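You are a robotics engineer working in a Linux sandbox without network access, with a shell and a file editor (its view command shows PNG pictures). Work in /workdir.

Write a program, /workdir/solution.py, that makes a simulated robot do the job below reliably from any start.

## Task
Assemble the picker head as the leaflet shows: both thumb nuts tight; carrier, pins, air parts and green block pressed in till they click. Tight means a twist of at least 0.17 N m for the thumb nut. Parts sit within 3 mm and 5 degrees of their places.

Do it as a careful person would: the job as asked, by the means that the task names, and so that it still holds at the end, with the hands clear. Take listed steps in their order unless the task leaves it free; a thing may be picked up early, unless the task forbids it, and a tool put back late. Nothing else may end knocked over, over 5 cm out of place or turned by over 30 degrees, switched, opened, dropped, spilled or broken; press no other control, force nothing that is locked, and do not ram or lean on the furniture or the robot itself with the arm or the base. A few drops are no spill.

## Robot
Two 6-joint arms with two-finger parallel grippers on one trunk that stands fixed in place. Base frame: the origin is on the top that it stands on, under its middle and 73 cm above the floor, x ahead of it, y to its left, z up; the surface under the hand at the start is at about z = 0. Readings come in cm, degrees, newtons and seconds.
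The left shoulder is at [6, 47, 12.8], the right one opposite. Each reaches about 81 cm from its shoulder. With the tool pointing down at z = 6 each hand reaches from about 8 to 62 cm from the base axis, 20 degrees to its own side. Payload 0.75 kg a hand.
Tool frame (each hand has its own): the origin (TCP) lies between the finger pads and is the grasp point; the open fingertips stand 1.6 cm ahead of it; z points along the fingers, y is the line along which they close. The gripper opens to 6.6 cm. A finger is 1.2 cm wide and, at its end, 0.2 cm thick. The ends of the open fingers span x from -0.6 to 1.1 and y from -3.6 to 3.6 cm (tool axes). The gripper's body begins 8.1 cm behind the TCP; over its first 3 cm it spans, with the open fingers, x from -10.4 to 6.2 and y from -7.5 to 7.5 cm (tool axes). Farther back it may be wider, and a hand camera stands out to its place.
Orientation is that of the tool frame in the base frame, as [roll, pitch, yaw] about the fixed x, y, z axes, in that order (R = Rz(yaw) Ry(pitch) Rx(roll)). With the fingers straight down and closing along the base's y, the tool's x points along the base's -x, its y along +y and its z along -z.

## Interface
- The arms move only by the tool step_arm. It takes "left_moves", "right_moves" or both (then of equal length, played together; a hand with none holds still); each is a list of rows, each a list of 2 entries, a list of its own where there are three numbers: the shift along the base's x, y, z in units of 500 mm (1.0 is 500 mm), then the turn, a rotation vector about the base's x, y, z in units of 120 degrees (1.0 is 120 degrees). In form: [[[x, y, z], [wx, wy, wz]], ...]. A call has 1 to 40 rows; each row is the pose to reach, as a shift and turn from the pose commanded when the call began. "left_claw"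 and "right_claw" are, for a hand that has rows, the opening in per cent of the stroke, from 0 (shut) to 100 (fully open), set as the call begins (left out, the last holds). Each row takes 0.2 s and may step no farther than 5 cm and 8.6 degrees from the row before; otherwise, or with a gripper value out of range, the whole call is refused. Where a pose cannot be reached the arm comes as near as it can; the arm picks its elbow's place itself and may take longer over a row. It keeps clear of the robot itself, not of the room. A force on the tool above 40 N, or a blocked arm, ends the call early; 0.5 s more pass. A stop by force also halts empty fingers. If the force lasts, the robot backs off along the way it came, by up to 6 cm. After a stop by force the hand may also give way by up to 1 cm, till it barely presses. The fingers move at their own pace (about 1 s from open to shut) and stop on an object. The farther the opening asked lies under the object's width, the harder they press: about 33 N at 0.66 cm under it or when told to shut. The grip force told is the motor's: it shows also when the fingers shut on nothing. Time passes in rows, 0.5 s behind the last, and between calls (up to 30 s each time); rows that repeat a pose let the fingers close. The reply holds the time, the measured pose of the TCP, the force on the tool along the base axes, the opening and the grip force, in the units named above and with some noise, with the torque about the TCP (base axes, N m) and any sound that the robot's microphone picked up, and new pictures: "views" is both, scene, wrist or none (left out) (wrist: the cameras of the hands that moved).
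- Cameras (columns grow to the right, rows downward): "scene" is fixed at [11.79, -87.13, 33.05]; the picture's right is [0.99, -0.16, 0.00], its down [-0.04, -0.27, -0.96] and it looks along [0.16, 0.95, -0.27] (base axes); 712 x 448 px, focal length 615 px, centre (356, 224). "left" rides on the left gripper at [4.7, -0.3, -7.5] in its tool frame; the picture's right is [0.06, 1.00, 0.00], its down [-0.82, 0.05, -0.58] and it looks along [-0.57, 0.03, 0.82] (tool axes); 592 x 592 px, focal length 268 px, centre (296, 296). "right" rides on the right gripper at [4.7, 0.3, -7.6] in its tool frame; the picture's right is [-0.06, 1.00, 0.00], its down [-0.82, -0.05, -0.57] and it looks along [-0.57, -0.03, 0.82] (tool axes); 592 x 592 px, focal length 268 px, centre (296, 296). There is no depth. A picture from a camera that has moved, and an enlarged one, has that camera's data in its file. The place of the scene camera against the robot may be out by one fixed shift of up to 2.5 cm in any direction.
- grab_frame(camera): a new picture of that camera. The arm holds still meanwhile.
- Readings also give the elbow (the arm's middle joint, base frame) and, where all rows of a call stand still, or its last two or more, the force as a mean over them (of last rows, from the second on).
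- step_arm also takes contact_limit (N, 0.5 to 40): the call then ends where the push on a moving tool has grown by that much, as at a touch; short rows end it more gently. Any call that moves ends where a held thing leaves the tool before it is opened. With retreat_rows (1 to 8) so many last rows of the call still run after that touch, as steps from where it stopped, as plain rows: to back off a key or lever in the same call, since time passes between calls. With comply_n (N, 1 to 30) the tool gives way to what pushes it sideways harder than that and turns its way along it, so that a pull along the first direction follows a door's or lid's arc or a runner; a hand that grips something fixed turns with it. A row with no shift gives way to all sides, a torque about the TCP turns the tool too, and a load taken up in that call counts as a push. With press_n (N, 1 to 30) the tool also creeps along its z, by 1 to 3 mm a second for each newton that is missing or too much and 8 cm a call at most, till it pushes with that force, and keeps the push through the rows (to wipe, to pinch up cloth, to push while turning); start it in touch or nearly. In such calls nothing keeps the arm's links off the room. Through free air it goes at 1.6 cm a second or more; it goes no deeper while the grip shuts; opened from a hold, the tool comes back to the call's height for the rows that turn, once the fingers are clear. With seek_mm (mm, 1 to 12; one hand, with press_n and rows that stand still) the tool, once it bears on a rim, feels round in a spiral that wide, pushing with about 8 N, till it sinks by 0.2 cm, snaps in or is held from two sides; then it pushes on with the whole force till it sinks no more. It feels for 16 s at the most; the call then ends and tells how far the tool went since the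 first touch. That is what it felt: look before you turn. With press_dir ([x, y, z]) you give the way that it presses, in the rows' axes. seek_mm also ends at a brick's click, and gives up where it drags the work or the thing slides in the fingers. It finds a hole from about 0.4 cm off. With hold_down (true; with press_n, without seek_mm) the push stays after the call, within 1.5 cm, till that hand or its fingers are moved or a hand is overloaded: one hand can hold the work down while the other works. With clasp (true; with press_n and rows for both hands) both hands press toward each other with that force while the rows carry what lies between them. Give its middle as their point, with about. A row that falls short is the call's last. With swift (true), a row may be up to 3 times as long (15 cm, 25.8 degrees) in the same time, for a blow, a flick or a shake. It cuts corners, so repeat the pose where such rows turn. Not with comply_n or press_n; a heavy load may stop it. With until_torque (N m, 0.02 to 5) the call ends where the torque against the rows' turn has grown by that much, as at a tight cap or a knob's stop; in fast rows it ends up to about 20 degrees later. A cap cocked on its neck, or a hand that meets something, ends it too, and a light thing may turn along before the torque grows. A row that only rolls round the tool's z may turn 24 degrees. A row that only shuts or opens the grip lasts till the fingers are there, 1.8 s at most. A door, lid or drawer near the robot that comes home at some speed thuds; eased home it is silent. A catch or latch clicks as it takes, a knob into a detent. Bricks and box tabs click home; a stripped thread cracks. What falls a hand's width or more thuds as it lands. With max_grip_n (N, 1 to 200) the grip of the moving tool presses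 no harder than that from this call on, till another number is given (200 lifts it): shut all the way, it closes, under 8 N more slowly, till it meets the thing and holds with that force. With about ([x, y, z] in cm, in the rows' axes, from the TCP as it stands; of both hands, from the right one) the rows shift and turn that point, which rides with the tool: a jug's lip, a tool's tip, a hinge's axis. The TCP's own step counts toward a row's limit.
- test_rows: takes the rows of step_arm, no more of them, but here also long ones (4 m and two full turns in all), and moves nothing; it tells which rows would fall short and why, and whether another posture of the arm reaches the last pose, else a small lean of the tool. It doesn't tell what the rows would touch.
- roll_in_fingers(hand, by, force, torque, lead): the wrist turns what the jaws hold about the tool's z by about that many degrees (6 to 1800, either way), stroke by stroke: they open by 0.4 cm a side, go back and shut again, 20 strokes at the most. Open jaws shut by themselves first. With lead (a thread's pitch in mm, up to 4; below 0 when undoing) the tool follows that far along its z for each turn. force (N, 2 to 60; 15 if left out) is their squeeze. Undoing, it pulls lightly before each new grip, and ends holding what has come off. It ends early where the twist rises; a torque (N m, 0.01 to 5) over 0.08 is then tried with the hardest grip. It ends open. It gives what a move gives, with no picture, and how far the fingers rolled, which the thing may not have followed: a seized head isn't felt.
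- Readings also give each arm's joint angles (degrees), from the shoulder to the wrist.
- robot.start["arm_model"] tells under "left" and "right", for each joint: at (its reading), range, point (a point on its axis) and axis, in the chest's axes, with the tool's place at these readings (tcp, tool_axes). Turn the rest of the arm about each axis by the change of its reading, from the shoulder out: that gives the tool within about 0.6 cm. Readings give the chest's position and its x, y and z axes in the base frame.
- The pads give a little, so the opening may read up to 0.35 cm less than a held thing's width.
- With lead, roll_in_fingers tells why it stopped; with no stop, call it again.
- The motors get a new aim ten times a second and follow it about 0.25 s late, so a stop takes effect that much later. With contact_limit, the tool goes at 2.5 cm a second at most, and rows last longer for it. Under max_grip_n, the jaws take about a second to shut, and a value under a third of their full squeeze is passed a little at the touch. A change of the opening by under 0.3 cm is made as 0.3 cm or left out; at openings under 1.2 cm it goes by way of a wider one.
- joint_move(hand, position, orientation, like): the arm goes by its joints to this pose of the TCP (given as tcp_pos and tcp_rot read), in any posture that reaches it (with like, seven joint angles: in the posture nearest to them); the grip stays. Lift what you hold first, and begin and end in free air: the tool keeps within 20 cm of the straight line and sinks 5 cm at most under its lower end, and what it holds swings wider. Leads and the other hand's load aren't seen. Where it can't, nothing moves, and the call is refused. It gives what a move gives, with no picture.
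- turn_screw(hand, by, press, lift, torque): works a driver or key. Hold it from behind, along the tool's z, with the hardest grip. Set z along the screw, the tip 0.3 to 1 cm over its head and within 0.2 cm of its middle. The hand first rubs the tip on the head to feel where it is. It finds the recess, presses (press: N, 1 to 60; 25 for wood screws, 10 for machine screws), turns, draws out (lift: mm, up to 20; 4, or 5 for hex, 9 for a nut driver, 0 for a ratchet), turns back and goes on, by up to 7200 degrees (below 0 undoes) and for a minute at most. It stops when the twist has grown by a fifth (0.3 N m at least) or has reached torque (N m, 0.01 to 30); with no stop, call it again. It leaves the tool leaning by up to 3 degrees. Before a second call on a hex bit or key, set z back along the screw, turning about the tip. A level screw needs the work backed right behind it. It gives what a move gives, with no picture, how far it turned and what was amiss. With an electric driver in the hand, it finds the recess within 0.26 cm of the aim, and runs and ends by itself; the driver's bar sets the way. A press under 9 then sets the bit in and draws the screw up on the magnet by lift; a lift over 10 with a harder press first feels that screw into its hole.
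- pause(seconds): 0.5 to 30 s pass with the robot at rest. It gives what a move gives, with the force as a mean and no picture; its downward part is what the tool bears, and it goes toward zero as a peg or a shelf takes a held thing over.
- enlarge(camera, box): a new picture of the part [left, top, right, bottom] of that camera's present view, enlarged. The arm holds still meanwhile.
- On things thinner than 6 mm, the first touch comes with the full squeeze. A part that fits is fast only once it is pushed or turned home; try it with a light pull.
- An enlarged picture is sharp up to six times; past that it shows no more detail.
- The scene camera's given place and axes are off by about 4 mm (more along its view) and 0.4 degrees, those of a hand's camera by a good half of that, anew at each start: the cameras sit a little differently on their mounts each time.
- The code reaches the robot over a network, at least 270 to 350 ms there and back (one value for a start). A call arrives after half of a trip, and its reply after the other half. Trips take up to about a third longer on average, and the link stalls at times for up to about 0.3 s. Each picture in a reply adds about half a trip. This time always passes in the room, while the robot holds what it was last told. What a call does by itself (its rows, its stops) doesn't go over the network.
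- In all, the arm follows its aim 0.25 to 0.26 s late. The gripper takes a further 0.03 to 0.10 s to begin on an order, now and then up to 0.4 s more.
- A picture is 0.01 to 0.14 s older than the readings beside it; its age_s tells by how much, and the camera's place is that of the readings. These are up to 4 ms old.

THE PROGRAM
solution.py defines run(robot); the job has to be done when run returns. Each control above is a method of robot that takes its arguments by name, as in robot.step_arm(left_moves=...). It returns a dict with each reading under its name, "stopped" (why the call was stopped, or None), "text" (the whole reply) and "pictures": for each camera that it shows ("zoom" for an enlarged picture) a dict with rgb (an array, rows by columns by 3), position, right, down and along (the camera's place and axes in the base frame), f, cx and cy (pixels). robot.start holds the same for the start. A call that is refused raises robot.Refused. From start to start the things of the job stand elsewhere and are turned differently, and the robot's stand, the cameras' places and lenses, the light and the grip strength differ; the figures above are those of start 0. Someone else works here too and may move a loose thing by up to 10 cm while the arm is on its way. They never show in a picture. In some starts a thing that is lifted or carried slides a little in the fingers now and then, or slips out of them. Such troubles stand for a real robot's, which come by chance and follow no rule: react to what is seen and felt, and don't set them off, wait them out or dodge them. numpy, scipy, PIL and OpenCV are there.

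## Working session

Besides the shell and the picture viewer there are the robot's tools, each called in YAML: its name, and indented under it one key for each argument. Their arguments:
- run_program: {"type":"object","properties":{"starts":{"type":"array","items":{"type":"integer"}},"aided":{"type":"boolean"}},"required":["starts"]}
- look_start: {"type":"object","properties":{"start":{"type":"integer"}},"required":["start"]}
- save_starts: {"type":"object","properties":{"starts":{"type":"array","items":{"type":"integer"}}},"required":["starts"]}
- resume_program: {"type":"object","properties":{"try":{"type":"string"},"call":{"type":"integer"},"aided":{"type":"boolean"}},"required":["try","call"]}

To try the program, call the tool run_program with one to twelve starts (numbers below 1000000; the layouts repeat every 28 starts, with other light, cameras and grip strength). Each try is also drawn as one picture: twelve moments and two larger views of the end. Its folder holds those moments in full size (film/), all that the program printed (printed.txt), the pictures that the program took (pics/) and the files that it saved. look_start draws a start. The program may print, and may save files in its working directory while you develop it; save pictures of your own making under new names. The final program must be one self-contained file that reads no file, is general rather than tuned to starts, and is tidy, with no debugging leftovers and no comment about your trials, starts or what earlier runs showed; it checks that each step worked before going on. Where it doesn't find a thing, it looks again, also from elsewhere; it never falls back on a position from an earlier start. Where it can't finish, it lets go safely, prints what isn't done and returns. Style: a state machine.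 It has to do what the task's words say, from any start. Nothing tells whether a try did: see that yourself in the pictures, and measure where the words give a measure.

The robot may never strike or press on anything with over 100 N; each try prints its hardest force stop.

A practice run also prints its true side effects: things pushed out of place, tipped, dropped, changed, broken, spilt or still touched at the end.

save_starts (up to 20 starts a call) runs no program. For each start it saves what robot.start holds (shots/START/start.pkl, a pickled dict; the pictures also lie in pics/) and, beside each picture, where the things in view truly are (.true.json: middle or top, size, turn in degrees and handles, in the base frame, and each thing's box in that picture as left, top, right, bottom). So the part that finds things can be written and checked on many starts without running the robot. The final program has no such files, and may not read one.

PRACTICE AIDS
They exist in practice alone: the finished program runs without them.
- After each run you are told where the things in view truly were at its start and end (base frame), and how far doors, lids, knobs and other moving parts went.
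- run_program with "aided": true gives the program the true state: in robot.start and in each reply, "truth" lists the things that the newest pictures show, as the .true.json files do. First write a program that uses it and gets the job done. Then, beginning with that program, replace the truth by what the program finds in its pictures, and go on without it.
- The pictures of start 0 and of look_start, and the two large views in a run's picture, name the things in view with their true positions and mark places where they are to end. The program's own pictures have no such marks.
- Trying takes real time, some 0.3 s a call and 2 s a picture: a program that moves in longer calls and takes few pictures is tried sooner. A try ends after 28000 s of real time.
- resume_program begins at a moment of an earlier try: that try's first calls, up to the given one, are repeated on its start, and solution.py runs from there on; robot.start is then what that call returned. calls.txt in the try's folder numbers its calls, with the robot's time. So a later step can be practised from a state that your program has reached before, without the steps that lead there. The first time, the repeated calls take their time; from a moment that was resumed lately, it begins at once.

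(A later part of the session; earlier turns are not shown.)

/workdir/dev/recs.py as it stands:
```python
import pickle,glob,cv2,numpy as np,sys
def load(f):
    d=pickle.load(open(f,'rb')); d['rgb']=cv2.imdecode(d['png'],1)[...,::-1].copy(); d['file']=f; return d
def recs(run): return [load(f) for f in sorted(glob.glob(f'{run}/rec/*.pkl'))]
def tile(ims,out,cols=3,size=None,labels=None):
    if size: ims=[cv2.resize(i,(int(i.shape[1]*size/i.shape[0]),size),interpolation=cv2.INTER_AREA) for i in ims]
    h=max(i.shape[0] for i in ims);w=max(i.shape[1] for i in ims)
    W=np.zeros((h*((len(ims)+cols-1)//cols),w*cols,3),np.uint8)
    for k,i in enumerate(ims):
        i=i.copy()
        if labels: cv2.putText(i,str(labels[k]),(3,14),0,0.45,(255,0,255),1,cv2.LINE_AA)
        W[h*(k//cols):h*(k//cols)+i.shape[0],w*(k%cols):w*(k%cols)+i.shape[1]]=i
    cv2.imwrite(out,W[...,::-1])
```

```bash
cd /workdir; cat src/d_arm.py
```

```text
# ----------------------------------------------------------------------------
# An arm: its kinematics, their calibration against the bench, and its moves.
# ----------------------------------------------------------------------------

UPPER_ARM, ELBOW_BEND, FOREARM, HAND = math.hypot(5.95, 30.0), math.atan2(5.95, 30.0), 30.0, 19.98
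LINKS = (((0, 0, 0), EZ), ((0, 0, 0), EY), ((5.95, 0, 30), EY), ((0, 0, 20), EZ), ((0, 0, 10), EY), ((0, 0, HAND), EZ))
LOWEST = np.radians([-170, -100, 18, -165, 4, -170])
HIGHEST = np.radians([170, 68, 173, 165, 122, 170])
STIFFNESS = np.degrees([1.6, 2.07, 3.15, 0.55, 1.2, 0.14])
LOAD_SHARE, LINK_WEIGHT = 0.53, 2.4
REST = 3
LEAST_STEP = np.radians([0.04, 0.06, 0.06, 0.1, 0.08, 0.2])
STROKE = 6.6


class Trouble(Exception):
    """A step has not worked."""


def unhindered(reply):
    if reply["stopped"]:
        raise Trouble(reply["stopped"])


def forward(q):
    """The tool's pose from the shoulder, and a point and the direction of each joint's axis."""
    p, r, points, axes = np.zeros(3), np.eye(3), [], []
    for angle, (link, axis) in zip(q, LINKS):
        p = p + r @ link
        r = r @ rot(axis * angle)
        points.append(p)
        axes.append(r @ axis)
    return pose(p, r), np.array(points), np.array(axes)


def inverse(t):
    """Joint angles for tool poses from the shoulder, with the wrist bent downward; NaN where out of reach."""
    wrist = t[..., :3, 3] - HAND * t[..., :3, 2]
    level = np.hypot(wrist[..., 0], wrist[..., 1])
    cosine = (level ** 2 + wrist[..., 2] ** 2 - UPPER_ARM ** 2 - FOREARM ** 2) / (2 * UPPER_ARM * FOREARM)
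    bend = np.where(np.abs(cosine) < 1, np.arccos(np.clip(cosine, -1, 1)), np.nan)
    waist = np.arctan2(wrist[..., 1], wrist[..., 0])
    lean = np.arctan2(level, wrist[..., 2]) - np.arctan2(FOREARM * np.sin(bend), UPPER_ARM + FOREARM * np.cos(bend))
    c1, s1, c2, s2 = (f(a)[..., None] for a in (waist, lean + bend) for f in (np.cos, np.sin))
    out = c1 * t[..., 0, :3] + s1 * t[..., 1, :3]
    x, y, z = c2 * out - s2 * t[..., 2, :3], c1 * t[..., 1, :3] - s1 * t[..., 0, :3], s2 * out + c2 * t[..., 2, :3]
    return np.stack([waist, lean - ELBOW_BEND, bend + ELBOW_BEND, np.arctan2(y[..., 2], x[..., 2]),
                     np.arccos(np.clip(z[..., 2], -1, 1)), np.arctan2(z[..., 1], -z[..., 0])], -1)


def about(point, frame, centre):
    """Turns a twist about point, in the axes of frame, into the same twist about centre."""
    return np.block([[frame, skew(point - centre) @ frame], [np.zeros((3, 3)), frame]])


class Arm:
    """Joint angles q are as the motors read them; tool() and camera() are the true poses on the bench."""

    OFFSETS, MOUNT, BASE, DRIFT = slice(0, 6), slice(6, 12), slice(12, 18), slice(18, 24)

    def __init__(self, robot, hand):
        self.robot, self.hand = robot, hand
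        self.side = 1 if hand == "left" else -1
        self.shoulder = pose((6.0, 47.0 * self.side, 12.8))
        self.stand = np.eye(4)
        self.state = np.zeros(24)
        self.covariance = block_diag(np.diag(np.radians([1.5, 2, 2, 3, 2, 2]) ** 2), spread(0.25, 0.25),
                                     spread((3, 3, 0.4), (0.3, 0.3, 3)), spread(0.05, 0.12))
        self.weight, self.clicked = 0.0, False
        self.q = np.zeros(6)
        self.take(robot.start)
        self.aim, self.aim_doubt = self.reading, 10.0
        self.extra_lag = np.zeros((2, 6))
        self.claw = self.opening
        self.given_mount = inv(self.reading) @ View.given_pose(robot.start["pictures"][hand])

    # Readings and calibration

    def take(self, reply):
        """Takes over the readings of a reply."""
        hand = self.hand
        self.reading = pose(reply[hand + "_tcp_pos"],
                            Rotation.from_euler("xyz", reply[hand + "_tcp_rot"], degrees=True).as_matrix())
        told = np.radians(reply[hand + "_joint angles"])[[0, 1, 3, 4, 5, 6]]
        told[[0, 3, 5]] *= -self.side
        before, self.q = self.q, self.angles_at(self.reading, told)
        self.opening = reply[hand + "_opening"]
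        self.force = np.array(reply.get(hand + "_mean force") or reply[hand + "_wrist_force"], float)
        self.torque = np.array(reply[hand + "_wrist_torque"], float)
        keep = math.exp(-norm((self.q - before) * (1, 1, 1, 0.5, 0.5, 0.3)) / 0.35)
        self.state[self.DRIFT] *= keep
        self.covariance[self.DRIFT] *= keep
        self.covariance[:, self.DRIFT] *= keep
        looseness = spread(0.05, 0.12)
        self.covariance[self.DRIFT, self.DRIFT] += (1 - keep ** 2) * looseness + 0.03 * looseness

    def angles_at(self, reading, q):
        """Joint angles near q that give this reading of the tool's pose."""
        for _ in range(2):
            t, points, axes = forward(q)
            jacobian = np.r_[np.cross(axes, t[:3, 3] - points).T / 20, axes.T]
            miss = twist_between(self.shoulder @ t, reading) / (20, 20, 20, 1, 1, 1)
            q = q + np.linalg.solve(jacobian.T @ jacobian + 0.01 * np.eye(6), jacobian.T @ miss)
        return q

    def base(self):
        nominal = self.stand @ self.shoulder
        return twisted(nominal, self.state[self.BASE], nominal[:3, 3])

    def mount(self):
        return twisted(self.given_mount, self.state[self.MOUNT], self.given_mount[:3, 3])

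    def tool(self, q=None):
        t = self.base() @ forward((self.q if q is None else q) + self.state[self.OFFSETS])[0]
        return twisted(t, self.state[self.DRIFT], t[:3, 3])

    def camera(self):
        return self.tool() @ self.mount()

    def sensitivity(self, centre):
        """How the camera shifts and turns about centre with each calibrated quantity."""
        base = self.base()
        t, points, axes = forward(self.q + self.state[self.OFFSETS])
        t, points, axes = base @ t, apply(base, points), axes @ base[:3, :3].T
        return np.c_[np.r_[np.cross(axes, centre - points).T, axes.T],
                     about(apply(t, self.given_mount[:3, 3]), t[:3, :3], centre),
                     about(base[:3, 3], np.eye(3), centre), about(t[:3, 3], np.eye(3), centre)]

    def learn(self, sensitivity, change, information):
        """A Kalman step: a fit with this information has moved the camera by change from where it was expected."""
        link = self.covariance @ sensitivity.T
        expected = sensitivity @ link
        self.state += link @ np.linalg.solve(expected, change)
        self.covariance -= link @ information @ np.linalg.solve(np.eye(6) + expected @ information, link.T)
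        self.covariance = (self.covariance + self.covariance.T) / 2

    def postures(self, t):
        """Joint angles that bring the tool to the true poses t, NaN where there are none."""
        t = np.array(t)
        t[..., :3, 3] -= self.state[self.DRIFT][:3]
        t[..., :3, :3] = rot(-self.state[self.DRIFT][3:]) @ t[..., :3, :3]
        q = inverse(inv(self.base()) @ t) - self.state[self.OFFSETS]
        return np.where(((q > LOWEST) & (q < HIGHEST)).all(-1, keepdims=True), q, np.nan)

    def posture(self, t):
        q = self.postures(t)
        return q if np.isfinite(q).all() else None

    # Moves

    def call(self, name, **arguments):
        reply = getattr(self.robot, name)(**arguments)
        self.take(reply)
        heard = " ".join(line for line in reply["text"].split("\n") if "heard" in line)
        for sound in re.findall("snap|click|pop", heard):
            self.clicked = sound != "pop"
        return reply

    def friction(self, q):
        """How far each joint's aim must lead it to move it backward and forward."""
        lever = UPPER_ARM * math.sin(q[1] + ELBOW_BEND) + FOREARM * math.sin(q[1] + q[2])
        torques = np.array([[-0.23, -0.7 - 0.05 * lever, -1.55, -0.085, -0.31, -0.025],
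                            [0.23, 0.37 + 0.027 * lever, 1.35, 0.085, 0.31, 0.025]])
        return torques / STIFFNESS + self.extra_lag

    def lag(self):
        """How far each joint's aim leads it now against its friction, by the force reading."""
        _, points, axes = forward(self.q)
        force = self.force + self.weight * EZ
        return -(axes * (np.cross(points[4] - points, force) / 100 + self.torque)).sum(1) / STIFFNESS

    def twist(self):
        """The torque that works against a clockwise turn of the tool."""
        return -self.torque @ self.reading[:3, 2]

    def giving(self, q, point=FINGERTIP):
        """How far each joint gives way to a newton that bears down on this point of the tool."""
        t, points, axes = forward(q + self.state[self.OFFSETS])
        return LOAD_SHARE * (axes * np.cross(apply(t, point) - points, -EZ)).sum(1) / 100 / STIFFNESS

    def commanded(self, q, lead):
        """The commanded pose whose joints lead q by this much, once the arm's own weight has had its share."""
        t, points, axes = forward(q)
        for middle, joints in (((points[1] + points[2]) / 2, 2), ((points[2] + points[4]) / 2, 4),
                               (points[4] + 8 * t[:3, 2], 6)):
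            torques = (axes * np.cross(middle - points, -EZ)).sum(1) * (np.arange(6) < joints)
            lead = lead - LINK_WEIGHT * torques / 100 / STIFFNESS
        q = q + lead
        q[2] = max(q[2], ELBOW_BEND + 0.06)
        return self.shoulder @ forward(q)[0]

    def find_aim(self, heading):
        """Corrects the record of the commanded pose, once the joints have moved freely this way and come to rest."""
        lag, limits = self.lag(), self.friction(self.q)
        middle = limits.mean(0)
        faint = np.array([1, 0, 0, 1, 0, 1], bool)
        lag = np.where(faint, np.where(heading != 0, middle, np.clip(lag, *limits)), lag)
        self.extra_lag += 0.4 * np.clip(lag - middle, -0.012, 0.012) * (heading == [[-1], [1]])
        lag -= self.weight * self.giving(self.q)
        gain = self.aim_doubt / (self.aim_doubt + 1)
        self.aim, self.aim_doubt = blend(self.aim, self.commanded(self.q, lag), gain), gain

    def send(self, aims, **options):
        """Plays commanded poses as the rows of one call."""
        rows = [twist_between(self.aim, aim) for aim in aims]
        self.aim_doubt += 0.05 + norm(rows[-1] * (0.03, 0.03, 0.03, 1, 1, 1)) ** 2
        rows = [[(row[:3] / 50).tolist(), (np.degrees(row[3:]) / 120).tolist()] for row in rows]
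        reply = self.call("step_arm", **{self.hand + "_moves": rows}, **options)
        self.aim = aims[-1]
        if reply["stopped"] or "press_n" in options:
            self.aim, self.aim_doubt = self.reading, 10.0
        return reply

    def aim_for(self, q, heading, extra=0.0):
        """The commanded pose that brings the joints to q, each turning its way against friction and the load."""
        low, high = self.friction(q)
        return self.commanded(q, (high + low) / 2 + heading * (high - low) / 2 - self.weight * self.giving(q) + extra)

    def play(self, aims, stride=4.9, **options):
        """Goes through commanded poses, in as many rows and calls as that takes."""
        rows = [self.aim]
        for aim in aims:
            step = twist_between(rows[-1], aim)
            count = math.ceil(max(norm(step[:3]) / stride, math.degrees(norm(step[3:])) / 8.4, 1e-3))
            rows += [blend(rows[-1], aim, (k + 1) / count) for k in range(count)]
        for first in range(1, len(rows), 40):
            reply = self.send(rows[first:first + 40], **options)
            if reply["stopped"]:
                break
        return reply

    def follow(self, path, pace=3.5, free=True, **options):
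        """Moves through joint angles. Each joint's aim runs ahead of it by as much as its friction holds it back.

        In free air that lead is taken off at the end, or the joints would creep on.
        """
        aims, q, before = [], self.q, self.q
        for goal in path:
            heading = np.sign(goal - q) * (np.abs(goal - q) > LEAST_STEP)
            q = np.where(heading != 0, goal, q)
            aims.append(self.aim_for(q, heading))
        aims += aims[-1:] * REST + [self.aim_for(q, np.zeros(6))] * free
        reply = self.play(aims, min(1.35 * pace + 1, 4.9), **options)
        if free and not reply["stopped"]:
            self.find_aim(heading * (np.abs(self.q - before) > np.radians(0.2)))
        return reply

    def push(self, point, force, over=None, sink=0.15):
        """Pushes straight down at a point, leading each joint so that the tool keeps its lean.

        The tool is drawn sideways toward the pose over, if one is given.
        """
        tool = self.tool()
        lower = self.posture(lifted(tool, -sink))
        if lower is None:
            raise Trouble("out of reach")
        heading = np.clip((lower - self.q) / np.abs(lower - self.q).max() * 10, -1, 1)
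        lead = force * self.giving(self.q, apply(inv(tool), point))
        if over is not None:
            lead += 1.5 * np.nan_to_num(self.postures(lifted(over, tool[2, 3] - over[2, 3])) - self.q)
        return self.play([self.aim_for(lower, heading, lead)] * 3, 0.8)

    def relax(self, force=0.0):
        """Takes the push off the tool where it stands, all but this much."""
        return self.play([self.aim_for(self.q, np.zeros(6), force * self.giving(self.q))] * 2, 1.5)

    def line(self, target, pace=3.5):
        """Joint angles along the straight line to a true pose, or None if it leaves the arm's reach."""
        start = self.tool()
        step = twist_between(start, target)
        count = math.ceil(max(norm(step[:3]) / pace, math.degrees(norm(step[3:])) / 6, 1e-3))
        path = [self.q]
        for k in range(count):
            path.append(self.posture(blend(start, target, (k + 1) / count)))
            if path[-1] is None or np.abs(path[-1] - path[-2]).max() > 1.0:
                return None
        return path[1:]

    def slide(self, target, pace=1.0, **options):
        """Moves along a straight line."""
        path = self.line(target, pace)
        if path is None:
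            raise Trouble("out of reach")
        unhindered(self.follow(path, pace, **options))

    def settle(self, target, level=0.1, upright=0.2, tries=4):
        """Comes to a pose in free air, within these distances."""
        for _ in range(tries):
            miss = twist_between(self.tool(), target)
            if norm(miss[:2]) < level and abs(miss[2]) < upright and norm(miss[3:]) < 0.02:
                return
            self.slide(target)

    def rise(self, height):
        """Goes straight up, as far as the arm reaches."""
        for share in (1, 0.7, 0.4, 0.2):
            if self.line(lifted(self.tool(), share * height)):
                return self.slide(lifted(self.tool(), share * height), 1.2)

    def grip(self, opening, rows=1, **options):
        self.claw = opening
        return self.send([self.aim] * rows, **{self.hand + "_claw": float(np.clip(100 * opening / STROKE, 0, 100))},
                         **options)

    # Pictures

    def view(self, picture):
        into_camera = inv(self.mount())
        return View(picture, self.camera(), [s.moved(into_camera) for s in finger_solids(self.opening)])

    def shoot(self):
        return self.view(self.robot.grab_frame(camera=self.hand)["pictures"][self.hand])

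    def zoom(self, whole, point, size):
        """An enlarged view, size cm wide, round a point in the whole view."""
        half = np.clip(size / 2 * whole.f / max(apply(inv(whole.pose), point)[2], 3), 50, 250)
        middle = np.clip(whole.project(point), half, whole.size - half)
        box = [int(v) for v in (*(middle - half), *(middle - half + int(2 * half)))]
        return self.view(self.robot.enlarge(camera=self.hand, box=box)["pictures"]["zoom"])
```

```bash
cd /workdir; cat src/a_geometry.py src/b_vision.py
```

```text
import copy
import functools
import itertools
import math
import re

import cv2
import numpy as np
from scipy.linalg import block_diag
from scipy.sparse.csgraph import dijkstra
from scipy.spatial import ConvexHull
from scipy.spatial.transform import Rotation

EX, EY, EZ = np.eye(3)


# ----------------------------------------------------------------------------
# Geometry. Lengths are in cm and poses are 4 x 4 matrices.
# ----------------------------------------------------------------------------

def unit(v):
    v = np.asarray(v, float)
    return v / np.maximum(np.linalg.norm(v, axis=-1, keepdims=True), 1e-12)


def norm(v):
    return float(np.linalg.norm(v))


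def cross(a, b):
    return np.array([a[1] * b[2] - a[2] * b[1], a[2] * b[0] - a[0] * b[2], a[0] * b[1] - a[1] * b[0]])


def skew(v):
    return np.array([[0, -v[2], v[1]], [v[2], 0, -v[0]], [-v[1], v[0], 0]])


def rot(w):
    """Rotation matrix of a rotation vector in radians."""
    angle = norm(w)
    if angle < 1e-12:
        return np.eye(3)
    k = skew(np.asarray(w) / angle)
    return np.eye(3) + math.sin(angle) * k + (1 - math.cos(angle)) * k @ k


def rotvec(r):
    return Rotation.from_matrix(r[:3, :3]).as_rotvec()


def turn(axis, degrees):
    return rot(np.asarray(axis, float) * math.radians(degrees))


def angle_between(a, b):
    return math.degrees(math.acos(np.clip(unit(a) @ unit(b), -1, 1)))


def swing(a, b):
    """The shortest rotation that takes direction a to direction b."""
    axis = cross(a, b)
    if norm(axis) < 1e-9:
        axis = cross(a, EX if abs(a[0]) < 0.9 else EY)
    return turn(unit(axis), angle_between(a, b))


def pose(p=(0, 0, 0), r=None):
    t = np.eye(4)
    t[:3, 3] = p
    if r is not None:
        t[:3, :3] = r
    return t


def inv(t):
    return pose(-t[:3, :3].T @ t[:3, 3], t[:3, :3].T)


def apply(t, points):
    return np.asarray(points, float) @ t[:3, :3].T + t[:3, 3]


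def shifted(t, shift):
    return pose(t[:3, 3] + shift, t[:3, :3])


def lifted(poses, height):
    poses = np.array(poses)
    poses[..., 2, 3] += height
    return poses


def twisted(t, twist, centre):
    """Pose t after a shift twist[:3] and a turn twist[3:] about centre."""
    r = rot(twist[3:])
    return pose(centre + twist[:3] + r @ (t[:3, 3] - centre), r @ t[:3, :3])


def twist_between(a, b):
    """The twist about a's origin that takes pose a to pose b."""
    return np.r_[b[:3, 3] - a[:3, 3], rotvec(b[:3, :3] @ a[:3, :3].T)]


def blend(a, b, share):
    return twisted(a, twist_between(a, b) * share, a[:3, 3])


def heading_of(t):
    return math.degrees(math.atan2(t[1, 0], t[0, 0]))


def spread(cm, degrees):
    """Covariance of a twist from its standard deviations."""
    return np.diag(np.r_[np.ones(3) * cm, np.radians(np.ones(3) * degrees)] ** 2)


def circle(radius, sides=32):
    a = np.arange(sides) * 2 * np.pi / sides
    return radius * np.c_[np.cos(a), np.sin(a)]


def oblong(sx, sy, corner):
    """Outline of a rectangle with rounded corners."""
    points = []
    for k, (u, v) in enumerate(((1, 1), (-1, 1), (-1, -1), (1, -1))):
        for a in np.radians(90 * k + np.linspace(0, 90, 5)):
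            points.append((u * (sx / 2 - corner) + corner * np.cos(a), v * (sy / 2 - corner) + corner * np.sin(a)))
    return np.array(points)


class Solid:
    """A convex body, as the planes that bound it."""

    def __init__(self, normals, offsets, corners):
        self.normals, self.offsets, self.corners = normals, offsets, corners
        self.bounds = np.array([corners.min(0), corners.max(0)])
        self.centre = self.bounds.mean(0)
        self.radius = np.linalg.norm(corners - self.centre, axis=1).max()

    @staticmethod
    def around(corners):
        corners = np.asarray(corners, float)
        planes = np.unique(ConvexHull(corners).equations.round(5), axis=0)
        return Solid(planes[:, :3], -planes[:, 3], corners)

    @staticmethod
    def box(x, y, z):
        return Solid.around([(a, b, c) for a in x for b in y for c in z])

    def moved(self, t):
        normals = self.normals @ t[:3, :3].T
        return Solid(normals, self.offsets + normals @ t[:3, 3], apply(t, self.corners))

    def gap(self, points):
        """How far each point is outside (never more than the true distance)."""
        return (points @ self.normals.T - self.offsets).max(-1)

    def hides(self, points, eye, margin):
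        """Which points cannot be seen from eye, were the body grown by margin."""
        hidden = np.zeros(len(points), bool)
        ray, to_centre = points - eye, self.centre - eye
        share = np.clip(ray @ to_centre / (ray * ray).sum(1), 0, 1)
        near = np.linalg.norm(ray * share[:, None] - to_centre, axis=1) < self.radius + 2 * max(margin, 0)
        if near.any():
            a = points[near] @ self.normals.T - self.offsets - margin
            b = self.normals @ eye - self.offsets - margin
            t = a / np.where(np.abs(a - b) < 1e-9, 1e-9, a - b)
            enter, leave = np.where(a > 0, t, 0).max(1), np.where(b > 0, t, 1).min(1)
            hidden[near] = (enter < leave) & ~((a > 0) & (b > 0)).any(1)
        return hidden


class Well:
    """An upright bore: what lies in it shows only through its mouth."""

    def __init__(self, mouth, radius):
        self.mouth, self.radius = mouth, radius

    def hides(self, points, eye, margin):
        share = (self.mouth[2] - points[:, 2:]) / (eye[2] - points[:, 2:])
        passing = points + share * (eye - points) - self.mouth
        return (share[:, 0] > 0) & (np.linalg.norm(passing, axis=1) > self.radius - 2 * margin)


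class Shape:
    """A rigid thing as cameras see it: points on its edges, coloured points on its faces, convex solids.

    A row of edges holds: place, direction, the normals of both faces, crease, weight, depth below the surface
    and colour class. A row of skin holds: place, normal and colour class.
    """

    def __init__(self, step):
        self.step = step
        self.edges = np.zeros((0, 16))
        self.skin = np.zeros((0, 7))
        self.solids = []

    def line(self, a, b, n1, n2, crease=1, weight=1.0, sunk=0.0, colour=-1):
        """An edge between faces with normals n1 and n2; one that is no crease shows only as an outline."""
        count = self.pieces(norm(b - a))
        points = a + np.outer((np.arange(count) + 0.5) / count, b - a)
        weight *= min(1.0, norm(b - a) / count / self.step)
        rest = np.tile(np.r_[unit(b - a), n1, n2, crease, weight, sunk, colour], (count, 1))
        self.edges = np.vstack([self.edges, np.c_[points, rest]])

    def pieces(self, length):
        return max(1, round(length / self.step))

    def mark(self, outline, z, at=(0, 0), up=1, weight=1.0):
        """An outline drawn on a level face that looks up or (up=-1) down."""
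        points = np.c_[outline + at, np.full(len(outline), z)]
        for a, b in zip(points, np.roll(points, -1, 0)):
            self.line(a, b, up * EZ, up * EZ, 1, weight)
        return self

    def hole(self, outline, mouth, z, chamfer, at=(0, 0), up=1, weight=1.0):
        """A hole in a level face, with a chamfer from the outline mouth down to its own outline."""
        self.mark(mouth, z, at, up, 0.5 * weight)
        points = np.c_[outline + at, np.full(len(outline), z - up * chamfer)]
        for a, b in zip(points, np.roll(points, -1, 0)):
            wall = cross(EZ, unit(b - a))
            self.line(a, b, unit(wall + up * EZ), wall, 1, 0.5 * weight, up * chamfer)
        return self

    def bore(self, radius, z, chamfer, **options):
        return self.hole(circle(radius, 24), circle(radius + chamfer, 24), z, chamfer, **options)

    def paint(self, points, normal, colour):
        points = np.atleast_2d(points)
        normals = np.broadcast_to(normal, points.shape)
        self.skin = np.vstack([self.skin, np.c_[points, normals, np.full(len(points), colour)]])
        return self

    def cap(self, outline, z, shares, colour, up=1):
        """Colours a level face, at the given shares of its outline."""
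        for share in shares:
            self.paint(np.c_[outline * share, np.full(len(outline), z)], up * EZ, colour)
        return self

    def loft(self, rings, at=(0, 0), colour=-1, creases=None, weight=1.0):
        """A convex body through outlines at rising heights; creases lists the rings that show as edges."""
        v = np.array([np.c_[outline + at, np.full(len(outline), z)] for z, outline in rings])
        ahead = np.roll(v, -1, 1)
        normals = unit(np.cross(ahead[:-1] - v[:-1], v[1:] - v[:-1]))
        sides = v.shape[1]
        for i in range(len(v)):
            for j in range(sides):
                below = normals[i - 1, j] if i else -EZ
                above = normals[i, j] if i < len(normals) else EZ
                self.line(v[i, j], ahead[i, j], below, above, creases is None or i in creases, weight, 0, colour)
                if i < len(normals):
                    sharp = normals[i, j - 1] @ above < 0.8
                    self.line(v[i, j], v[i + 1, j], normals[i, j - 1], above, sharp, weight, 0, colour)
                    if colour >= 0 and v[i + 1, j, 2] - v[i, j, 2] > 0.3:
                        self._paint_side(v[i, j], ahead[i, j], v[i + 1, j] - v[i, j], above, colour)
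        self.solids.append(Solid.around(v[:, ::2 if sides > 24 else 1].reshape(-1, 3)))
        return self

    def _paint_side(self, a, b, rise, normal, colour):
        spacing = 4 * self.step
        across, up = max(1, int(norm(b - a) / spacing)), max(1, int(norm(rise) / spacing))
        self.paint([a + (b - a) * (i + 0.5) / across + rise * (k + 0.5) / up
                    for i in range(across) for k in range(up)], normal, colour)

    def lathe(self, profile, at=(0, 0), sides=32, **options):
        return self.loft([(z, circle(r, sides)) for z, r in profile], at, **options)

    def block(self, sx, sy, z0, z1, corner, chamfers=(0, 0), at=(0, 0), **options):
        """A box with rounded upright edges, chamfered below and above."""
        low, high = chamfers
        rings = ([(z0, low)] if low else []) + [(z0 + low, 0), (z1 - high, 0)] + ([(z1, high)] if high else [])
        outlines = [(z, oblong(sx - 2 * cut, sy - 2 * cut, max(corner - cut, 0.04))) for z, cut in rings]
        return self.loft(outlines, at, **options)

    def centred(self):
        """Moves the origin from the foot up to half the height."""
        half = max(s.corners[:, 2].max() for s in self.solids) / 2
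        self.edges[:, 2] -= half
        self.skin[:, 2] -= half
        self.solids = [s.moved(pose((0, 0, -half))) for s in self.solids]
        return self

# ----------------------------------------------------------------------------
# Vision: shapes are fitted to the edges in pictures.
# ----------------------------------------------------------------------------

BLUE, GREEN, RED, WARM, DARK, GREY = range(6)


def ramp(x, low, high):
    return np.clip((x - low) / (high - low), 0, 1)


def colour_shares(rgb):
    """How much each pixel is of each colour class, from 0 to 1."""
    r, g, b = np.moveaxis(np.log(rgb + 12), -1, 0)
    blue = ramp(b - r, 0.7, 1.1) * ramp(b - g, 0.35, 0.6)
    green = ramp(g - r, 0.4, 0.75) * ramp(g - b, 0.15, 0.35)
    red = ramp(r - g, 0.45, 0.8) * ramp(r - g - (g - b), 0.2, 0.5)
    warm = ramp(g - b, 0.17, 0.42) * ramp(r - g, -0.15, 0) * (1 - red)
    dark = ramp(rgb.max(-1), 110, 60)
    grey = ramp(2 * g - r - b, 0.25, 0.1) * (1 - np.maximum(np.maximum(blue, red), warm))
    return np.stack([blue, green, red, warm, dark, grey]).astype(np.float32)


def own_colour(rgb, colours):
    """How much the pixels in each row are of that row's colour class. Brass burns out where it mirrors the light."""
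    share = colour_shares(rgb)[colours, np.arange(len(colours))]
    return np.maximum(share.T, 0.8 * (colours == WARM) * ramp(rgb[..., :2].min(-1), 235, 250).T).T


class View:
    """A picture, the pose of its camera, and the solids (in the camera's frame) that ride in front of it."""

    FINE = np.float32(64)

    def __init__(self, picture, t, blinds=()):
        rgb = np.float32(picture["rgb"][..., :3])
        self.f, self.centre = picture["f"], np.array([picture["cx"], picture["cy"]]) - 0.5
        self.size = np.array(rgb.shape[1::-1])
        self.pose = t
        self.blinds = list(blinds)
        self.smooth = np.uint16(self.FINE * cv2.GaussianBlur(rgb, (0, 0), 0.7))
        self.known = np.zeros(rgb.shape[:2], np.uint8)
        self._maps = {}

    @staticmethod
    def given_pose(picture):
        axes = np.array([picture["right"], picture["down"], picture["along"]], float).T
        return pose(picture["position"], Rotation.from_matrix(axes).as_matrix())

    def project(self, points):
        local = apply(inv(self.pose), points)
        return local[..., :2] / np.maximum(local[..., 2:], 0.5) * self.f + self.centre

    def rays(self, pixels):
        flat = (np.asarray(pixels, float) - self.centre) / self.f
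        return unit(np.concatenate([flat, np.ones_like(flat[..., :1])], -1) @ self.pose[:3, :3].T)

    def on_level(self, pixels, z):
        rays, eye = self.rays(pixels), self.pose[:3, 3]
        return eye + rays * (z - eye[2]) / np.minimum(rays[..., 2:], -1e-3)

    def shows(self, points, blockers=(), border=3):
        """Which points lie in the picture with nothing known in front of them."""
        local = apply(inv(self.pose), points)
        pixels = self.project(points)
        seen = (local[:, 2] > 2) & ((pixels > border) & (pixels < self.size - 1 - border)).all(1)
        for solid in self.blinds:
            seen[seen] = ~solid.hides(local[seen], np.zeros(3), 0.06)
        for solid in blockers:
            seen[seen] = ~solid.hides(points[seen], self.pose[:3, 3], 0.05)
        return seen

    def sample(self, pixels):
        pixels = np.asarray(pixels, np.float32)
        grid = pixels.reshape(len(pixels), -1, 2)
        values = cv2.remap(self.smooth, grid, None, cv2.INTER_LINEAR, borderMode=cv2.BORDER_REPLICATE)
        return values.reshape(pixels.shape[:-1] + (3,)) / self.FINE

    def maps(self, shrink):
        """Of the shrunken picture: nearness to a sharp edge in each of eight directions, then the colour shares."""
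        if shrink not in self._maps:
            small = cv2.resize(self.smooth, None, fx=1 / shrink, fy=1 / shrink, interpolation=cv2.INTER_AREA) / self.FINE
            level = cv2.GaussianBlur(small.mean(2), (0, 0), 1.5) + 25
            sharp = small - cv2.GaussianBlur(small, (0, 0), 2.0)
            gx, gy = cv2.Sobel(sharp, -1, 1, 0) / 8, cv2.Sobel(sharp, -1, 0, 1) / 8
            xx, xy, yy = [cv2.GaussianBlur(m.mean(2), (0, 0), 0.6) for m in (gx * gx, gx * gy, gy * gy)]
            power = np.hypot(xx - yy, 2 * xy) / level ** 2
            strength, heading = power / (power + 0.018 ** 2), np.arctan2(2 * xy, xx - yy)
            strength *= 1 - 0.8 * cv2.resize(self.known, strength.shape[::-1], interpolation=cv2.INTER_AREA) / 255
            maps = []
            for k in range(8):
                response = strength * np.maximum(np.cos(heading - k * np.pi / 4), 0) ** 3
                maps.append(np.uint8(255 * cv2.GaussianBlur(cv2.dilate(response, np.ones((2, 2))), (0, 0), 0.9)))
            self._maps[shrink] = np.concatenate([maps, np.uint8(255 * colour_shares(small))])
        return self._maps[shrink]


def outline_of(shape, t, view, blockers=(), most=400):
    """The shape's visible edge points at pose t: places, pixels, normals in the picture, weights, hues.

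    A row of hues holds the colour class beside the edge and whether the edge is on the silhouette.
    """
    eye = apply(inv(t), view.pose[:3, 3])
    edges = shape.edges
    sight = eye - edges[:, :3]
    front1, front2 = (sight * edges[:, 6:9]).sum(1) > 0, (sight * edges[:, 9:12]).sum(1) > 0
    edges = np.c_[edges, front1 != front2][(front1 != front2) | (front1 & (edges[:, 12] > 0))]
    pixels = view.project(apply(t, edges[:, :3]))
    edges = edges[((pixels > 0) & (pixels < view.size)).all(1)]
    if len(edges) > 1.5 * most:
        total = np.cumsum(edges[:, 13])
        edges = edges[np.unique(np.searchsorted(total, (np.arange(1.5 * most) + 0.5) * total[-1] / (1.5 * most + 1)))]
        edges[:, 13] = 1
    edges = edges[view.shows(apply(t, edges[:, :3]), blockers)]
    for solid in shape.solids:
        edges = edges[~solid.hides(edges[:, :3] + np.outer(edges[:, 14], EZ), eye, -0.03)]
    points = apply(t, edges[:, :3])
    pixels = view.project(points)
    along = view.project(points + 0.01 * edges[:, 3:6] @ t[:3, :3].T) - pixels
    full = 0.01 * view.f / np.linalg.norm(points - view.pose[:3, 3], axis=1)
    weights = edges[:, 13] * np.minimum(np.linalg.norm(along, axis=1) / full, 1)
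    return points, pixels, unit(along)[:, ::-1] * (1, -1), weights, edges[:, 15:].astype(int)


def without_edges(view, things):
    """A copy of the view in which the edges of these shapes, at their poses, count for little."""
    view = copy.copy(view)
    view.known, view._maps = view.known.copy(), {}
    for shape, t in things:
        points, pixels, normals, _, _ = outline_of(shape, t, view, most=5000)
        lengths = 0.6 * shape.step * view.f / np.linalg.norm(points - view.pose[:3, 3], axis=1)
        along = normals[:, ::-1] * (1, -1) * lengths[:, None]
        cv2.polylines(view.known, np.int32(np.rint(np.stack([pixels - along, pixels + along], 1))), False, 255, 4)
    return view


def edge_marks(view, pixels, normals, hues, reach, count=4):
    """Offsets and strengths (0 to 1) of the sharpest edges across each of the given points."""
    offsets = np.arange(-reach - 3, reach + 4)
    across = pixels[:, None] + normals[:, None] * offsets[:, None]
    along = (normals[:, ::-1] * (1, -1))[:, None]
    strip = sum(view.sample(across + k * along) for k in (-1.5, 0, 1.5)) / 3
    slope = np.linalg.norm(strip[:, 2:] - strip[:, :-2], axis=2) / 2
    level = strip[:, 3:-3].mean(2) + 25
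    before, here, after = slope[:, 1:-3], slope[:, 2:-2], slope[:, 3:-1]
    wide = cv2.blur(slope, (13, 1))[:, 2:-2]
    contrast = np.maximum(here - 0.6 * wide, 0) / level
    strength = contrast ** 2 / (contrast ** 2 + 0.03 ** 2) * ((here >= before) & (here > after))
    hued = (hues[:, 0] >= 0) & (hues[:, 0] < DARK)
    if hued.any():
        share = own_colour(strip[hued], hues[hued, 0])
        more, less = np.maximum(share[:, :-6], share[:, 6:]), np.minimum(share[:, :-6], share[:, 6:])
        fitting = ramp(more - 0.5 * less * hues[hued, 1:], 0, 0.8)
        strength[hued] *= 1 - 0.8 * share.max(1, keepdims=True) * (1 - fitting)
    places = offsets[3:-3] + 0.5 * (before - after) / np.minimum(before - 2 * here + after, -1e-6)
    best = np.argsort(-strength, 1)[:, :count]
    return np.take_along_axis(places, best, 1), np.take_along_axis(strength, best, 1)


class Fit:
    """A fitted pose, its information matrix, and the share of the outline that met an edge."""

    def __init__(self, t, information, score, count):
        self.pose, self.information, self.score, self.count = t, information, score, count


def fit_shape(shape, t, views, covariance, blockers=(), blur=(4.0, 2.0, 1.2), prior=None, centre=None, most=400):
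    """Fits the pose to the views' edges. blur: the slack (pixels) of each round; covariance: of the prior pose."""
    prior = t if prior is None else prior
    centre = prior[:3, 3] if centre is None else centre
    stiffness = np.linalg.inv(covariance)
    information, score, count = np.zeros((6, 6)), 0.0, 0.0
    for slack in blur:
        rows = []
        for view in views:
            points, pixels, normals, weights, hues = outline_of(shape, t, view, blockers, most)
            if len(points) < 4:
                continue
            local = apply(inv(view.pose), points)
            gradient = np.c_[normals, -(normals * local[:, :2]).sum(1) / local[:, 2]] * view.f / local[:, 2:]
            gradient = gradient @ view.pose[:3, :3].T
            rows.append((np.c_[gradient, np.cross(points - centre, gradient)], weights,
                         *edge_marks(view, pixels, normals, hues, int(2.5 * slack + 2))))
        if not rows:
            return Fit(t, np.zeros((6, 6)), 0.0, 0.0)
        jacobian, weights, places, strengths = (np.concatenate(r) for r in zip(*rows))
        change = t @ inv(prior)
        drift = np.r_[apply(change, centre) - centre, rotvec(change)]
        step, count = np.zeros(6), weights.sum()
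        trust = min(1.0, 60 / count)
        for width in slack * np.array([1.0, 1.0, 0.85, 0.85, 0.7, 0.7]):
            misses = places - (jacobian @ step)[:, None]
            likely = strengths * np.exp(-0.5 * (misses / width) ** 2)
            likely /= likely.sum(1, keepdims=True) + 0.15
            pull = weights * trust / width ** 2
            information = jacobian.T @ (jacobian * (pull * likely.sum(1))[:, None])
            step += np.linalg.solve(information + stiffness,
                                    jacobian.T @ (pull * (likely * misses).sum(1)) - stiffness @ (drift + step))
        misses = places - (jacobian @ step)[:, None]
        score = weights @ (strengths * np.exp(-0.5 * (misses / max(slack, 1.5)) ** 2)).max(1) / count
        t = twisted(t, step, centre)
    return Fit(t, information, score, count)


def skin_of(shape, t, view, blockers=(), most=150):
    """The pixels and colour classes of the shape's visible coloured points."""
    eye = apply(inv(t), view.pose[:3, 3])
    skin = shape.skin[(unit(eye - shape.skin[:, :3]) * shape.skin[:, 3:6]).sum(1) > 0.3]
    skin = skin[::len(skin) // most + 1]
    skin = skin[view.shows(apply(t, skin[:, :3]), blockers)]
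    for solid in shape.solids:
        skin = skin[~solid.hides(skin[:, :3], eye, -0.06)]
    return view.project(apply(t, skin[:, :3])), skin[:, 6].astype(int)


def silhouette(shape, t, view):
    mask = np.zeros(view.size[::-1], np.uint8)
    for solid in shape.solids:
        corners = np.clip(view.project(apply(t, solid.corners)), -5000, 5000)
        cv2.fillConvexPoly(mask, cv2.convexHull(np.int32(corners * 8)), 1, shift=3)
    return mask


def colour_match(shape, t, views, hue, blockers=()):
    """The share of the shape that has its own colours, and the share of its surroundings that has its hue."""
    inside, outside = [], []
    for view in views:
        pixels, colours = skin_of(shape, t, view, blockers)
        if len(pixels) < 4:
            continue
        inside.append(own_colour(view.sample(pixels), colours).mean())
        if hue < DARK:
            gap = cv2.distanceTransform(1 - silhouette(shape, t, view), cv2.DIST_L2, 3)
            per_cm = view.f / norm(t[:3, 3] - view.pose[:3, 3])
            rim = np.argwhere((gap > 1.5 + 0.05 * per_cm) & (gap < 2.5 + 0.3 * per_cm))[:, ::-1]
            if len(rim):
                outside.append(colour_shares(view.sample(rim[::len(rim) // 400 + 1]))[hue].mean())
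    return float(np.mean(inside or [0])), float(np.mean(outside or [0]))


def slide_scores(shape, t, view, reach, shrink, colour_weight=0.0, blockers=(), most=90):
    """How well the shape matches when slid by up to reach shrunken pixels each way, from 0 to 1."""
    _, pixels, normals, weights, _ = outline_of(shape, t, view, blockers, most)
    layers = np.rint(np.arctan2(normals[:, 1], normals[:, 0]) * 8 / np.pi).astype(int) % 8
    weights = (1 - colour_weight) * weights / (weights.sum() + 3)
    if colour_weight:
        spots, colours = skin_of(shape, t, view, blockers, 40)
        pixels, layers = np.r_[pixels, spots], np.r_[layers, 8 + colours]
        weights = np.r_[weights, np.full(len(spots), colour_weight / (len(spots) + 1))]
    side = 2 * reach + 1
    if not len(pixels):
        return np.zeros((side, side), np.float32)
    maps = view.maps(shrink)
    cells = np.rint((pixels + 0.5) / shrink - 0.5).astype(int) - reach
    low, high = cells.min(0), cells.max(0) + side
    window = np.full((len(maps), *(high - low)[::-1]), 30, np.uint8)
    a, b = np.maximum(low, 0), np.minimum(high, maps.shape[:0:-1])
    window[:, a[1] - low[1]:b[1] - low[1], a[0] - low[0]:b[0] - low[0]] = maps[:, a[1]:b[1], a[0]:b[0]]
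    patches = np.lib.stride_tricks.sliding_window_view(window, (side, side), (1, 2))
    u, v = (cells - low).T
    return np.einsum("i,ijk->jk", np.float32(weights / 255), patches[layers, v, u])


def best_slide(scores, shrink, slack):
    """The best score and its slide in pixels; slides of slack pixels lose a tenth."""
    steps = (np.arange(len(scores)) - len(scores) // 2) * shrink
    scores = scores * (1 - 0.1 * (steps[:, None] ** 2 + steps ** 2) / slack ** 2)
    v, u = np.unravel_index(scores.argmax(), scores.shape)
    return float(scores[v, u]), np.array([steps[u], steps[v]], float)


def shift_scores(shape, t, view, shifts, colour_weight, blockers, grain):
    """How well the shape matches under each of a grid of shifts that are grain cm apart."""
    slides = view.project(t[:3, 3] + shifts) - view.project(t[:3, 3])
    per_cm = view.f / max(apply(inv(view.pose), t[:3, 3])[2], 3)
    shrink = min((1, 2, 3, 4, 6, 8), key=lambda s: abs(math.log(s / (0.8 * grain * per_cm))))
    reach = min(int(np.abs(slides).max() / shrink) + 1, 120)
    scores = slide_scores(shape, t, view, reach, shrink, colour_weight, blockers)
    scores = cv2.remap(scores, np.float32(slides / shrink + reach), None, cv2.INTER_LINEAR)
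    return 0.5 * (scores + cv2.dilate(scores, np.ones((5, 5) if grain < 0.2 else (3, 3))))


def level_grid(radius, grain):
    steps = np.arange(-radius, radius + 0.01, grain)
    return np.stack([*np.meshgrid(steps, steps), np.zeros((len(steps),) * 2)], -1)


def match_on_level(shape, t, views, radius, colour_weight, blockers=(), grain=0.13):
    """The best score and pose of the shape when shifted level by up to radius along x and y."""
    shifts = level_grid(radius, grain)
    total = sum(shift_scores(shape, t, view, shifts, colour_weight, blockers, grain) for view in views)
    best = np.unravel_index(total.argmax(), total.shape)
    return float(total[best]) / len(views), shifted(t, shifts[best])
```

```bash
cd /workdir; cat dev/lg.sh dev/sum.sh dev/p1.py dev/sheet.py; sh dev/sum.sh 044 | cut -c1-200
```

```text
#!/bin/bash
# usage: lg.sh [from-call] [grep -v pattern] [dir]
d=${3:-$(ls -d /workdir/runs/* | tail -1)}
awk -v c=${1:-0} '$1>=c' $d/log.txt | grep -v -E "${2:-xxxx}" | sed -E 's/ +/ /g; s/\[ /[/g; s/ \]/]/g' | cut -c1-220
#!/bin/bash
# usage: sum.sh run-number
for d in /workdir/runs/$1_*; do echo "== $(basename $d) $(grep CHOOSE $d/log.txt | tail -1 | sed -E 's/ +/ /g')"; grep -E "FAILED|END |Error|POP" $d/log.txt | sed -E "s/ +/ /g; s/\[ /[/g; s/ \]/]/g; s/Trouble//; s/; the commanded pose is now the measured one//; s/piston.*carrier/carrier/" | cut -c1-${2:-200}; done
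exec(open('/workdir/solution.py').read())
import glob
say=lambda *a:None; snap=lambda *a:None
def who(world,points,wanted,but):
    named=[('bench%d'%i,s) for i,s in enumerate(world.bench.solids)]+list(world.furniture.items())+[(p.kind.name,s) for p in world.parts if p not in but for s in p.solids]
    r=sorted(((s.gap(points)-wanted).min(),n) for n,s in named)[0]
    return '%.2f %s'%r
def L(p): return load_job(glob.glob('/workdir/runs/'+p)[0])[0]
import sys,glob,cv2
sys.path.insert(0,'/workdir/dev')
from recs import tile
fs=[]
cols=int(sys.argv[1]); size=int(sys.argv[2])
for a in sys.argv[3:]: fs+=sorted(glob.glob(a))
tile([cv2.imread(f)[...,::-1] for f in fs],'/workdir/pics/a.png',cols,size)
print(len(fs))
== 044_start0  846 1969s CHOOSE pin 05:28
 506 1225s FAILED 1 ('stopped in row 5 (right hand): the held thing left the tool') -> recover
 855 1989s END carrier [0. 0.1 12.] t1 y-90.0 | pin [-1.2 1.3 14.6] t1 y-136.0 | pin [1.3 -1.2 14.5] t1 y-15.0 | pin [-1.3 -1.2 14.5] t3 y-30.0 | pin [1.3 1.3 14.6] t2 y-61.0
== 044_start10  966 2314s CHOOSE pin 05:29
 224 532s FAILED 1 ('it does not click') -> recover
 252 575s FAILED 2 ('it does not click') -> recover
 277 617s FAILED 1 ('no grip takes it to its seat') -> recover
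 383 865s FAILED 1 ('it does not go in') -> recover
 440 975s FAILED 1 ('it does not go in') -> recover
 476 1037s FAILED 1 'it is not where it was' -> search
 975 2336s END carrier [0. 0. 12.] t1 y0.0 | pin [1.3 1.2 14.5] t1 y-14.0 | pin [-1.2 1.3 14.6] t1 y-135.0 | pin [1.3 -1.2 14.5] t1 y-30.0 | pin [-1.2 -1.2 14.6] t1 y-120.0
== 044_start2  779 1829s CHOOSE pin 05:29
 256 539s FAILED 1 'it is not where it was' -> search
 794 1854s END carrier [0. 0. 12.] t1 y0.0 | pin [-1.3 1.2 14.5] t1 y-135.0 | pin [1.3 -1.3 14.6] t1 y-14.0 | pin [1.2 1.2 14.6] t1 y-89.0 | pin [-1.3 -1.3 14.5] t2 y-29.0
== 044_start3  408 849s CHOOSE spring 04:54
 264 556s FAILED 1 ('it does not go in') -> recover
 325 657s FAILED 1 'it sits badly' -> steady
 325 657s FAILED 2 ('no grip takes it to its seat') -> recover
 333 675s FAILED 3 'it sits badly' -> steady
 333 675s FAILED 4 ('no grip takes it to its seat') -> recover
 340 691s FAILED 5 'it sits badly' -> steady
 364 764s FAILED 6 ('the fingers missed it') -> recover
 373 781s FAILED 7 'it sits badly' -> steady
 373 781s FAILED 8 ('no grip takes it to its seat') -> recover
 381 801s FAILED 9 'it sits badly' -> steady
 408 849s FAILED 1 ('no clear path') -> recover
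 425 890s FAILED 2 ('no clear path') -> recover
 428 891s FAILED 3 ('no clear path') -> recover
 431 894s FAILED 4 ('no clear path') -> recover
 434 897s FAILED 5 ('no clear path') -> recover
 437 900s FAILED 6 ('no clear path') -> recover
 440 903s FAILED 7 ('no clear path') -> recover
 443 906s FAILED 8 ('no clear path') -> recover
 446 909s FAILED 9 ('no clear path') -> recover
 449 912s FAILED 10 ('no clear path') -> recover
 452 915s FAILED 11 ('no clear path') -> recover
 455 918s FAILED 12 ('no clear path') -> recover
 458 922s FAILED 13 ('no clear path') -> give_up
 468 947s END 
== 044_start4  917 2392s CHOOSE pin 05:47
 196 433s FAILED 1 ('it does not click') -> recover
 643 1603s FAILED 1 ('no grip takes it to its seat') -> recover
 666 1689s FAILED 2 'it is not where it was' -> search
 696 1832s FAILED 3 ('no grip takes it to its seat') -> recover
 713 1899s FAILED 4 ('no grip takes it to its seat') -> recover
 730 1975s FAILED 5 ('no grip takes it to its seat') -> recover
 737 2009s FAILED 6 ('no grip takes it to its seat') -> recover
 752 2071s FAILED 7 'it is not where it was' -> search
 926 2413s END carrier [-0.1 0.1 12.] t1 y0.0 | pin [1.2 -1.2 14.5] t1 y-120.0 | pin [-1.3 -1.2 14.5] t1 y-121.0 | pin [-1.3 1.3 14.6] t1 y-90.0 | pin [1.2 1.3 14.6] t1 y-104.0
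== 044_start5  863 2065s CHOOSE pin 05:37
 235 551s FAILED 1 ('stopped in row 6 (left hand): the held thing left the tool') -> recover
 323 726s FAILED 1 ('no clear path') -> recover
 872 2086s END carrier [0. 0. 12.] t1 y-90.0 | pin [-1.2 1.3 14.6] t1 y-120.0 | pin [1.3 -1.2 14.5] t1 y-105.0 | pin [-1.2 -1.2 14.5] t1 y-29.0 | pin [1.3 1.3 14.5] t1 y-59.0
== 044_start6  754 1802s CHOOSE pin 05:32
 763 1823s END carrier [0. 0. 12.] t0 y0.0 | pin [1.2 1.2 14.6] t0 y-106.0 | pin [-1.3 1.2 14.5] t0 y-136.0 | pin [1.2 -1.3 14.5] t0 y-90.0 | pin [-1.3 -1.3 14.5] t1 y-135.0
== 044_start7 1035 2651s CHOOSE pin 05:42
 93 243s FAILED 1 'it is not where it was' -> search
 181 435s FAILED 1 ('no grip takes it to its seat') -> recover
 199 486s FAILED 2 ('the fingers missed it') -> recover
 210 523s FAILED 3 ('no grip takes it to its seat') -> recover
 254 616s FAILED 4 ('it does not click') -> recover
 279 676s FAILED 5 ('no clear path') -> recover
 282 678s FAILED 6 ('no clear path') -> recover
 285 682s FAILED 7 ('no clear path') -> recover
 288 685s FAILED 8 ('no clear path') -> recover
 482 1077s FAILED 1 'it sits badly' -> steady
 482 1077s FAILED 2 ('no grip takes it to its seat') -> recover
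 754 1898s FAILED 1 ('no grip takes it to its seat') -> recover
 762 1930s FAILED 2 ('no grip takes it to its seat') -> recover
 774 1980s FAILED 3 ('no grip takes it to its seat') -> recover
 795 2048s FAILED 4 ('the fingers missed it') -> recover
 809 2099s FAILED 5 'it is not where it was' -> search
 828 2168s FAILED 6 'it is not where it was' -> search
 841 2221s FAILED 7 ('the fingers missed it') -> recover
 849 2248s FAILED 8 ('no grip takes it to its seat') -> recover
 875 2349s FAILED 9 ('the fingers missed it') -> recover
1044 2672s END carrier [0. 0. 12.] t1 y90.0 | pin [1.3 1.2 14.6] t1 y-106.0 | pin [-1.2 1.2 14.6] t1 y-136.0 | pin [1.3 -1.3 14.5] t1 y-90.0 | pin [-1.2 -1.3 14.5] t1 y-135.0
== 044_start8  764 1803s CHOOSE pin 05:21
 276 578s FAILED 1 ('no clear path') -> recover
 773 1824s END carrier [0.1 0. 12.] t1 y0.0 | pin [1.3 1.2 14.6] t1 y-105.0 | pin [-1.2 1.2 14.6] t2 y-120.0 | pin [1.3 -1.3 14.6] t2 y-107.0 | pin [-1.2 -1.3 14.5] t1 y-121.0
== 044_start9  612 1493s CHOOSE thumb nut 05:14
 333 801s FAILED 1 ('it does not go in') -> recover
 402 930s FAILED 1 ('the fingers missed it') -> recover
 727 1914s FAILED 3 ('it does not get tight') -> recover
 735 1925s FAILED 4 'it is not down' -> screw
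 826 2305s FAILED 7 ('it does not get tight') -> recover
 834 2317s FAILED 8 'it is not down' -> screw
 923 2686s FAILED 11 ('it does not get tight') -> recover
 931 2697s FAILED 12 'it is not down' -> screw
1021 3062s FAILED 15 ('it does not get tight') -> give_up
1025 3075s END piston [0. 0.1 9.1] t0 y-165.0 | plate [0. 0. 8.4] t0 y-90.0 | nut [0.1 4.5 9.6] t180 y-153.0 | nut [0. -4.5 9.6] t0 y-9.0
```

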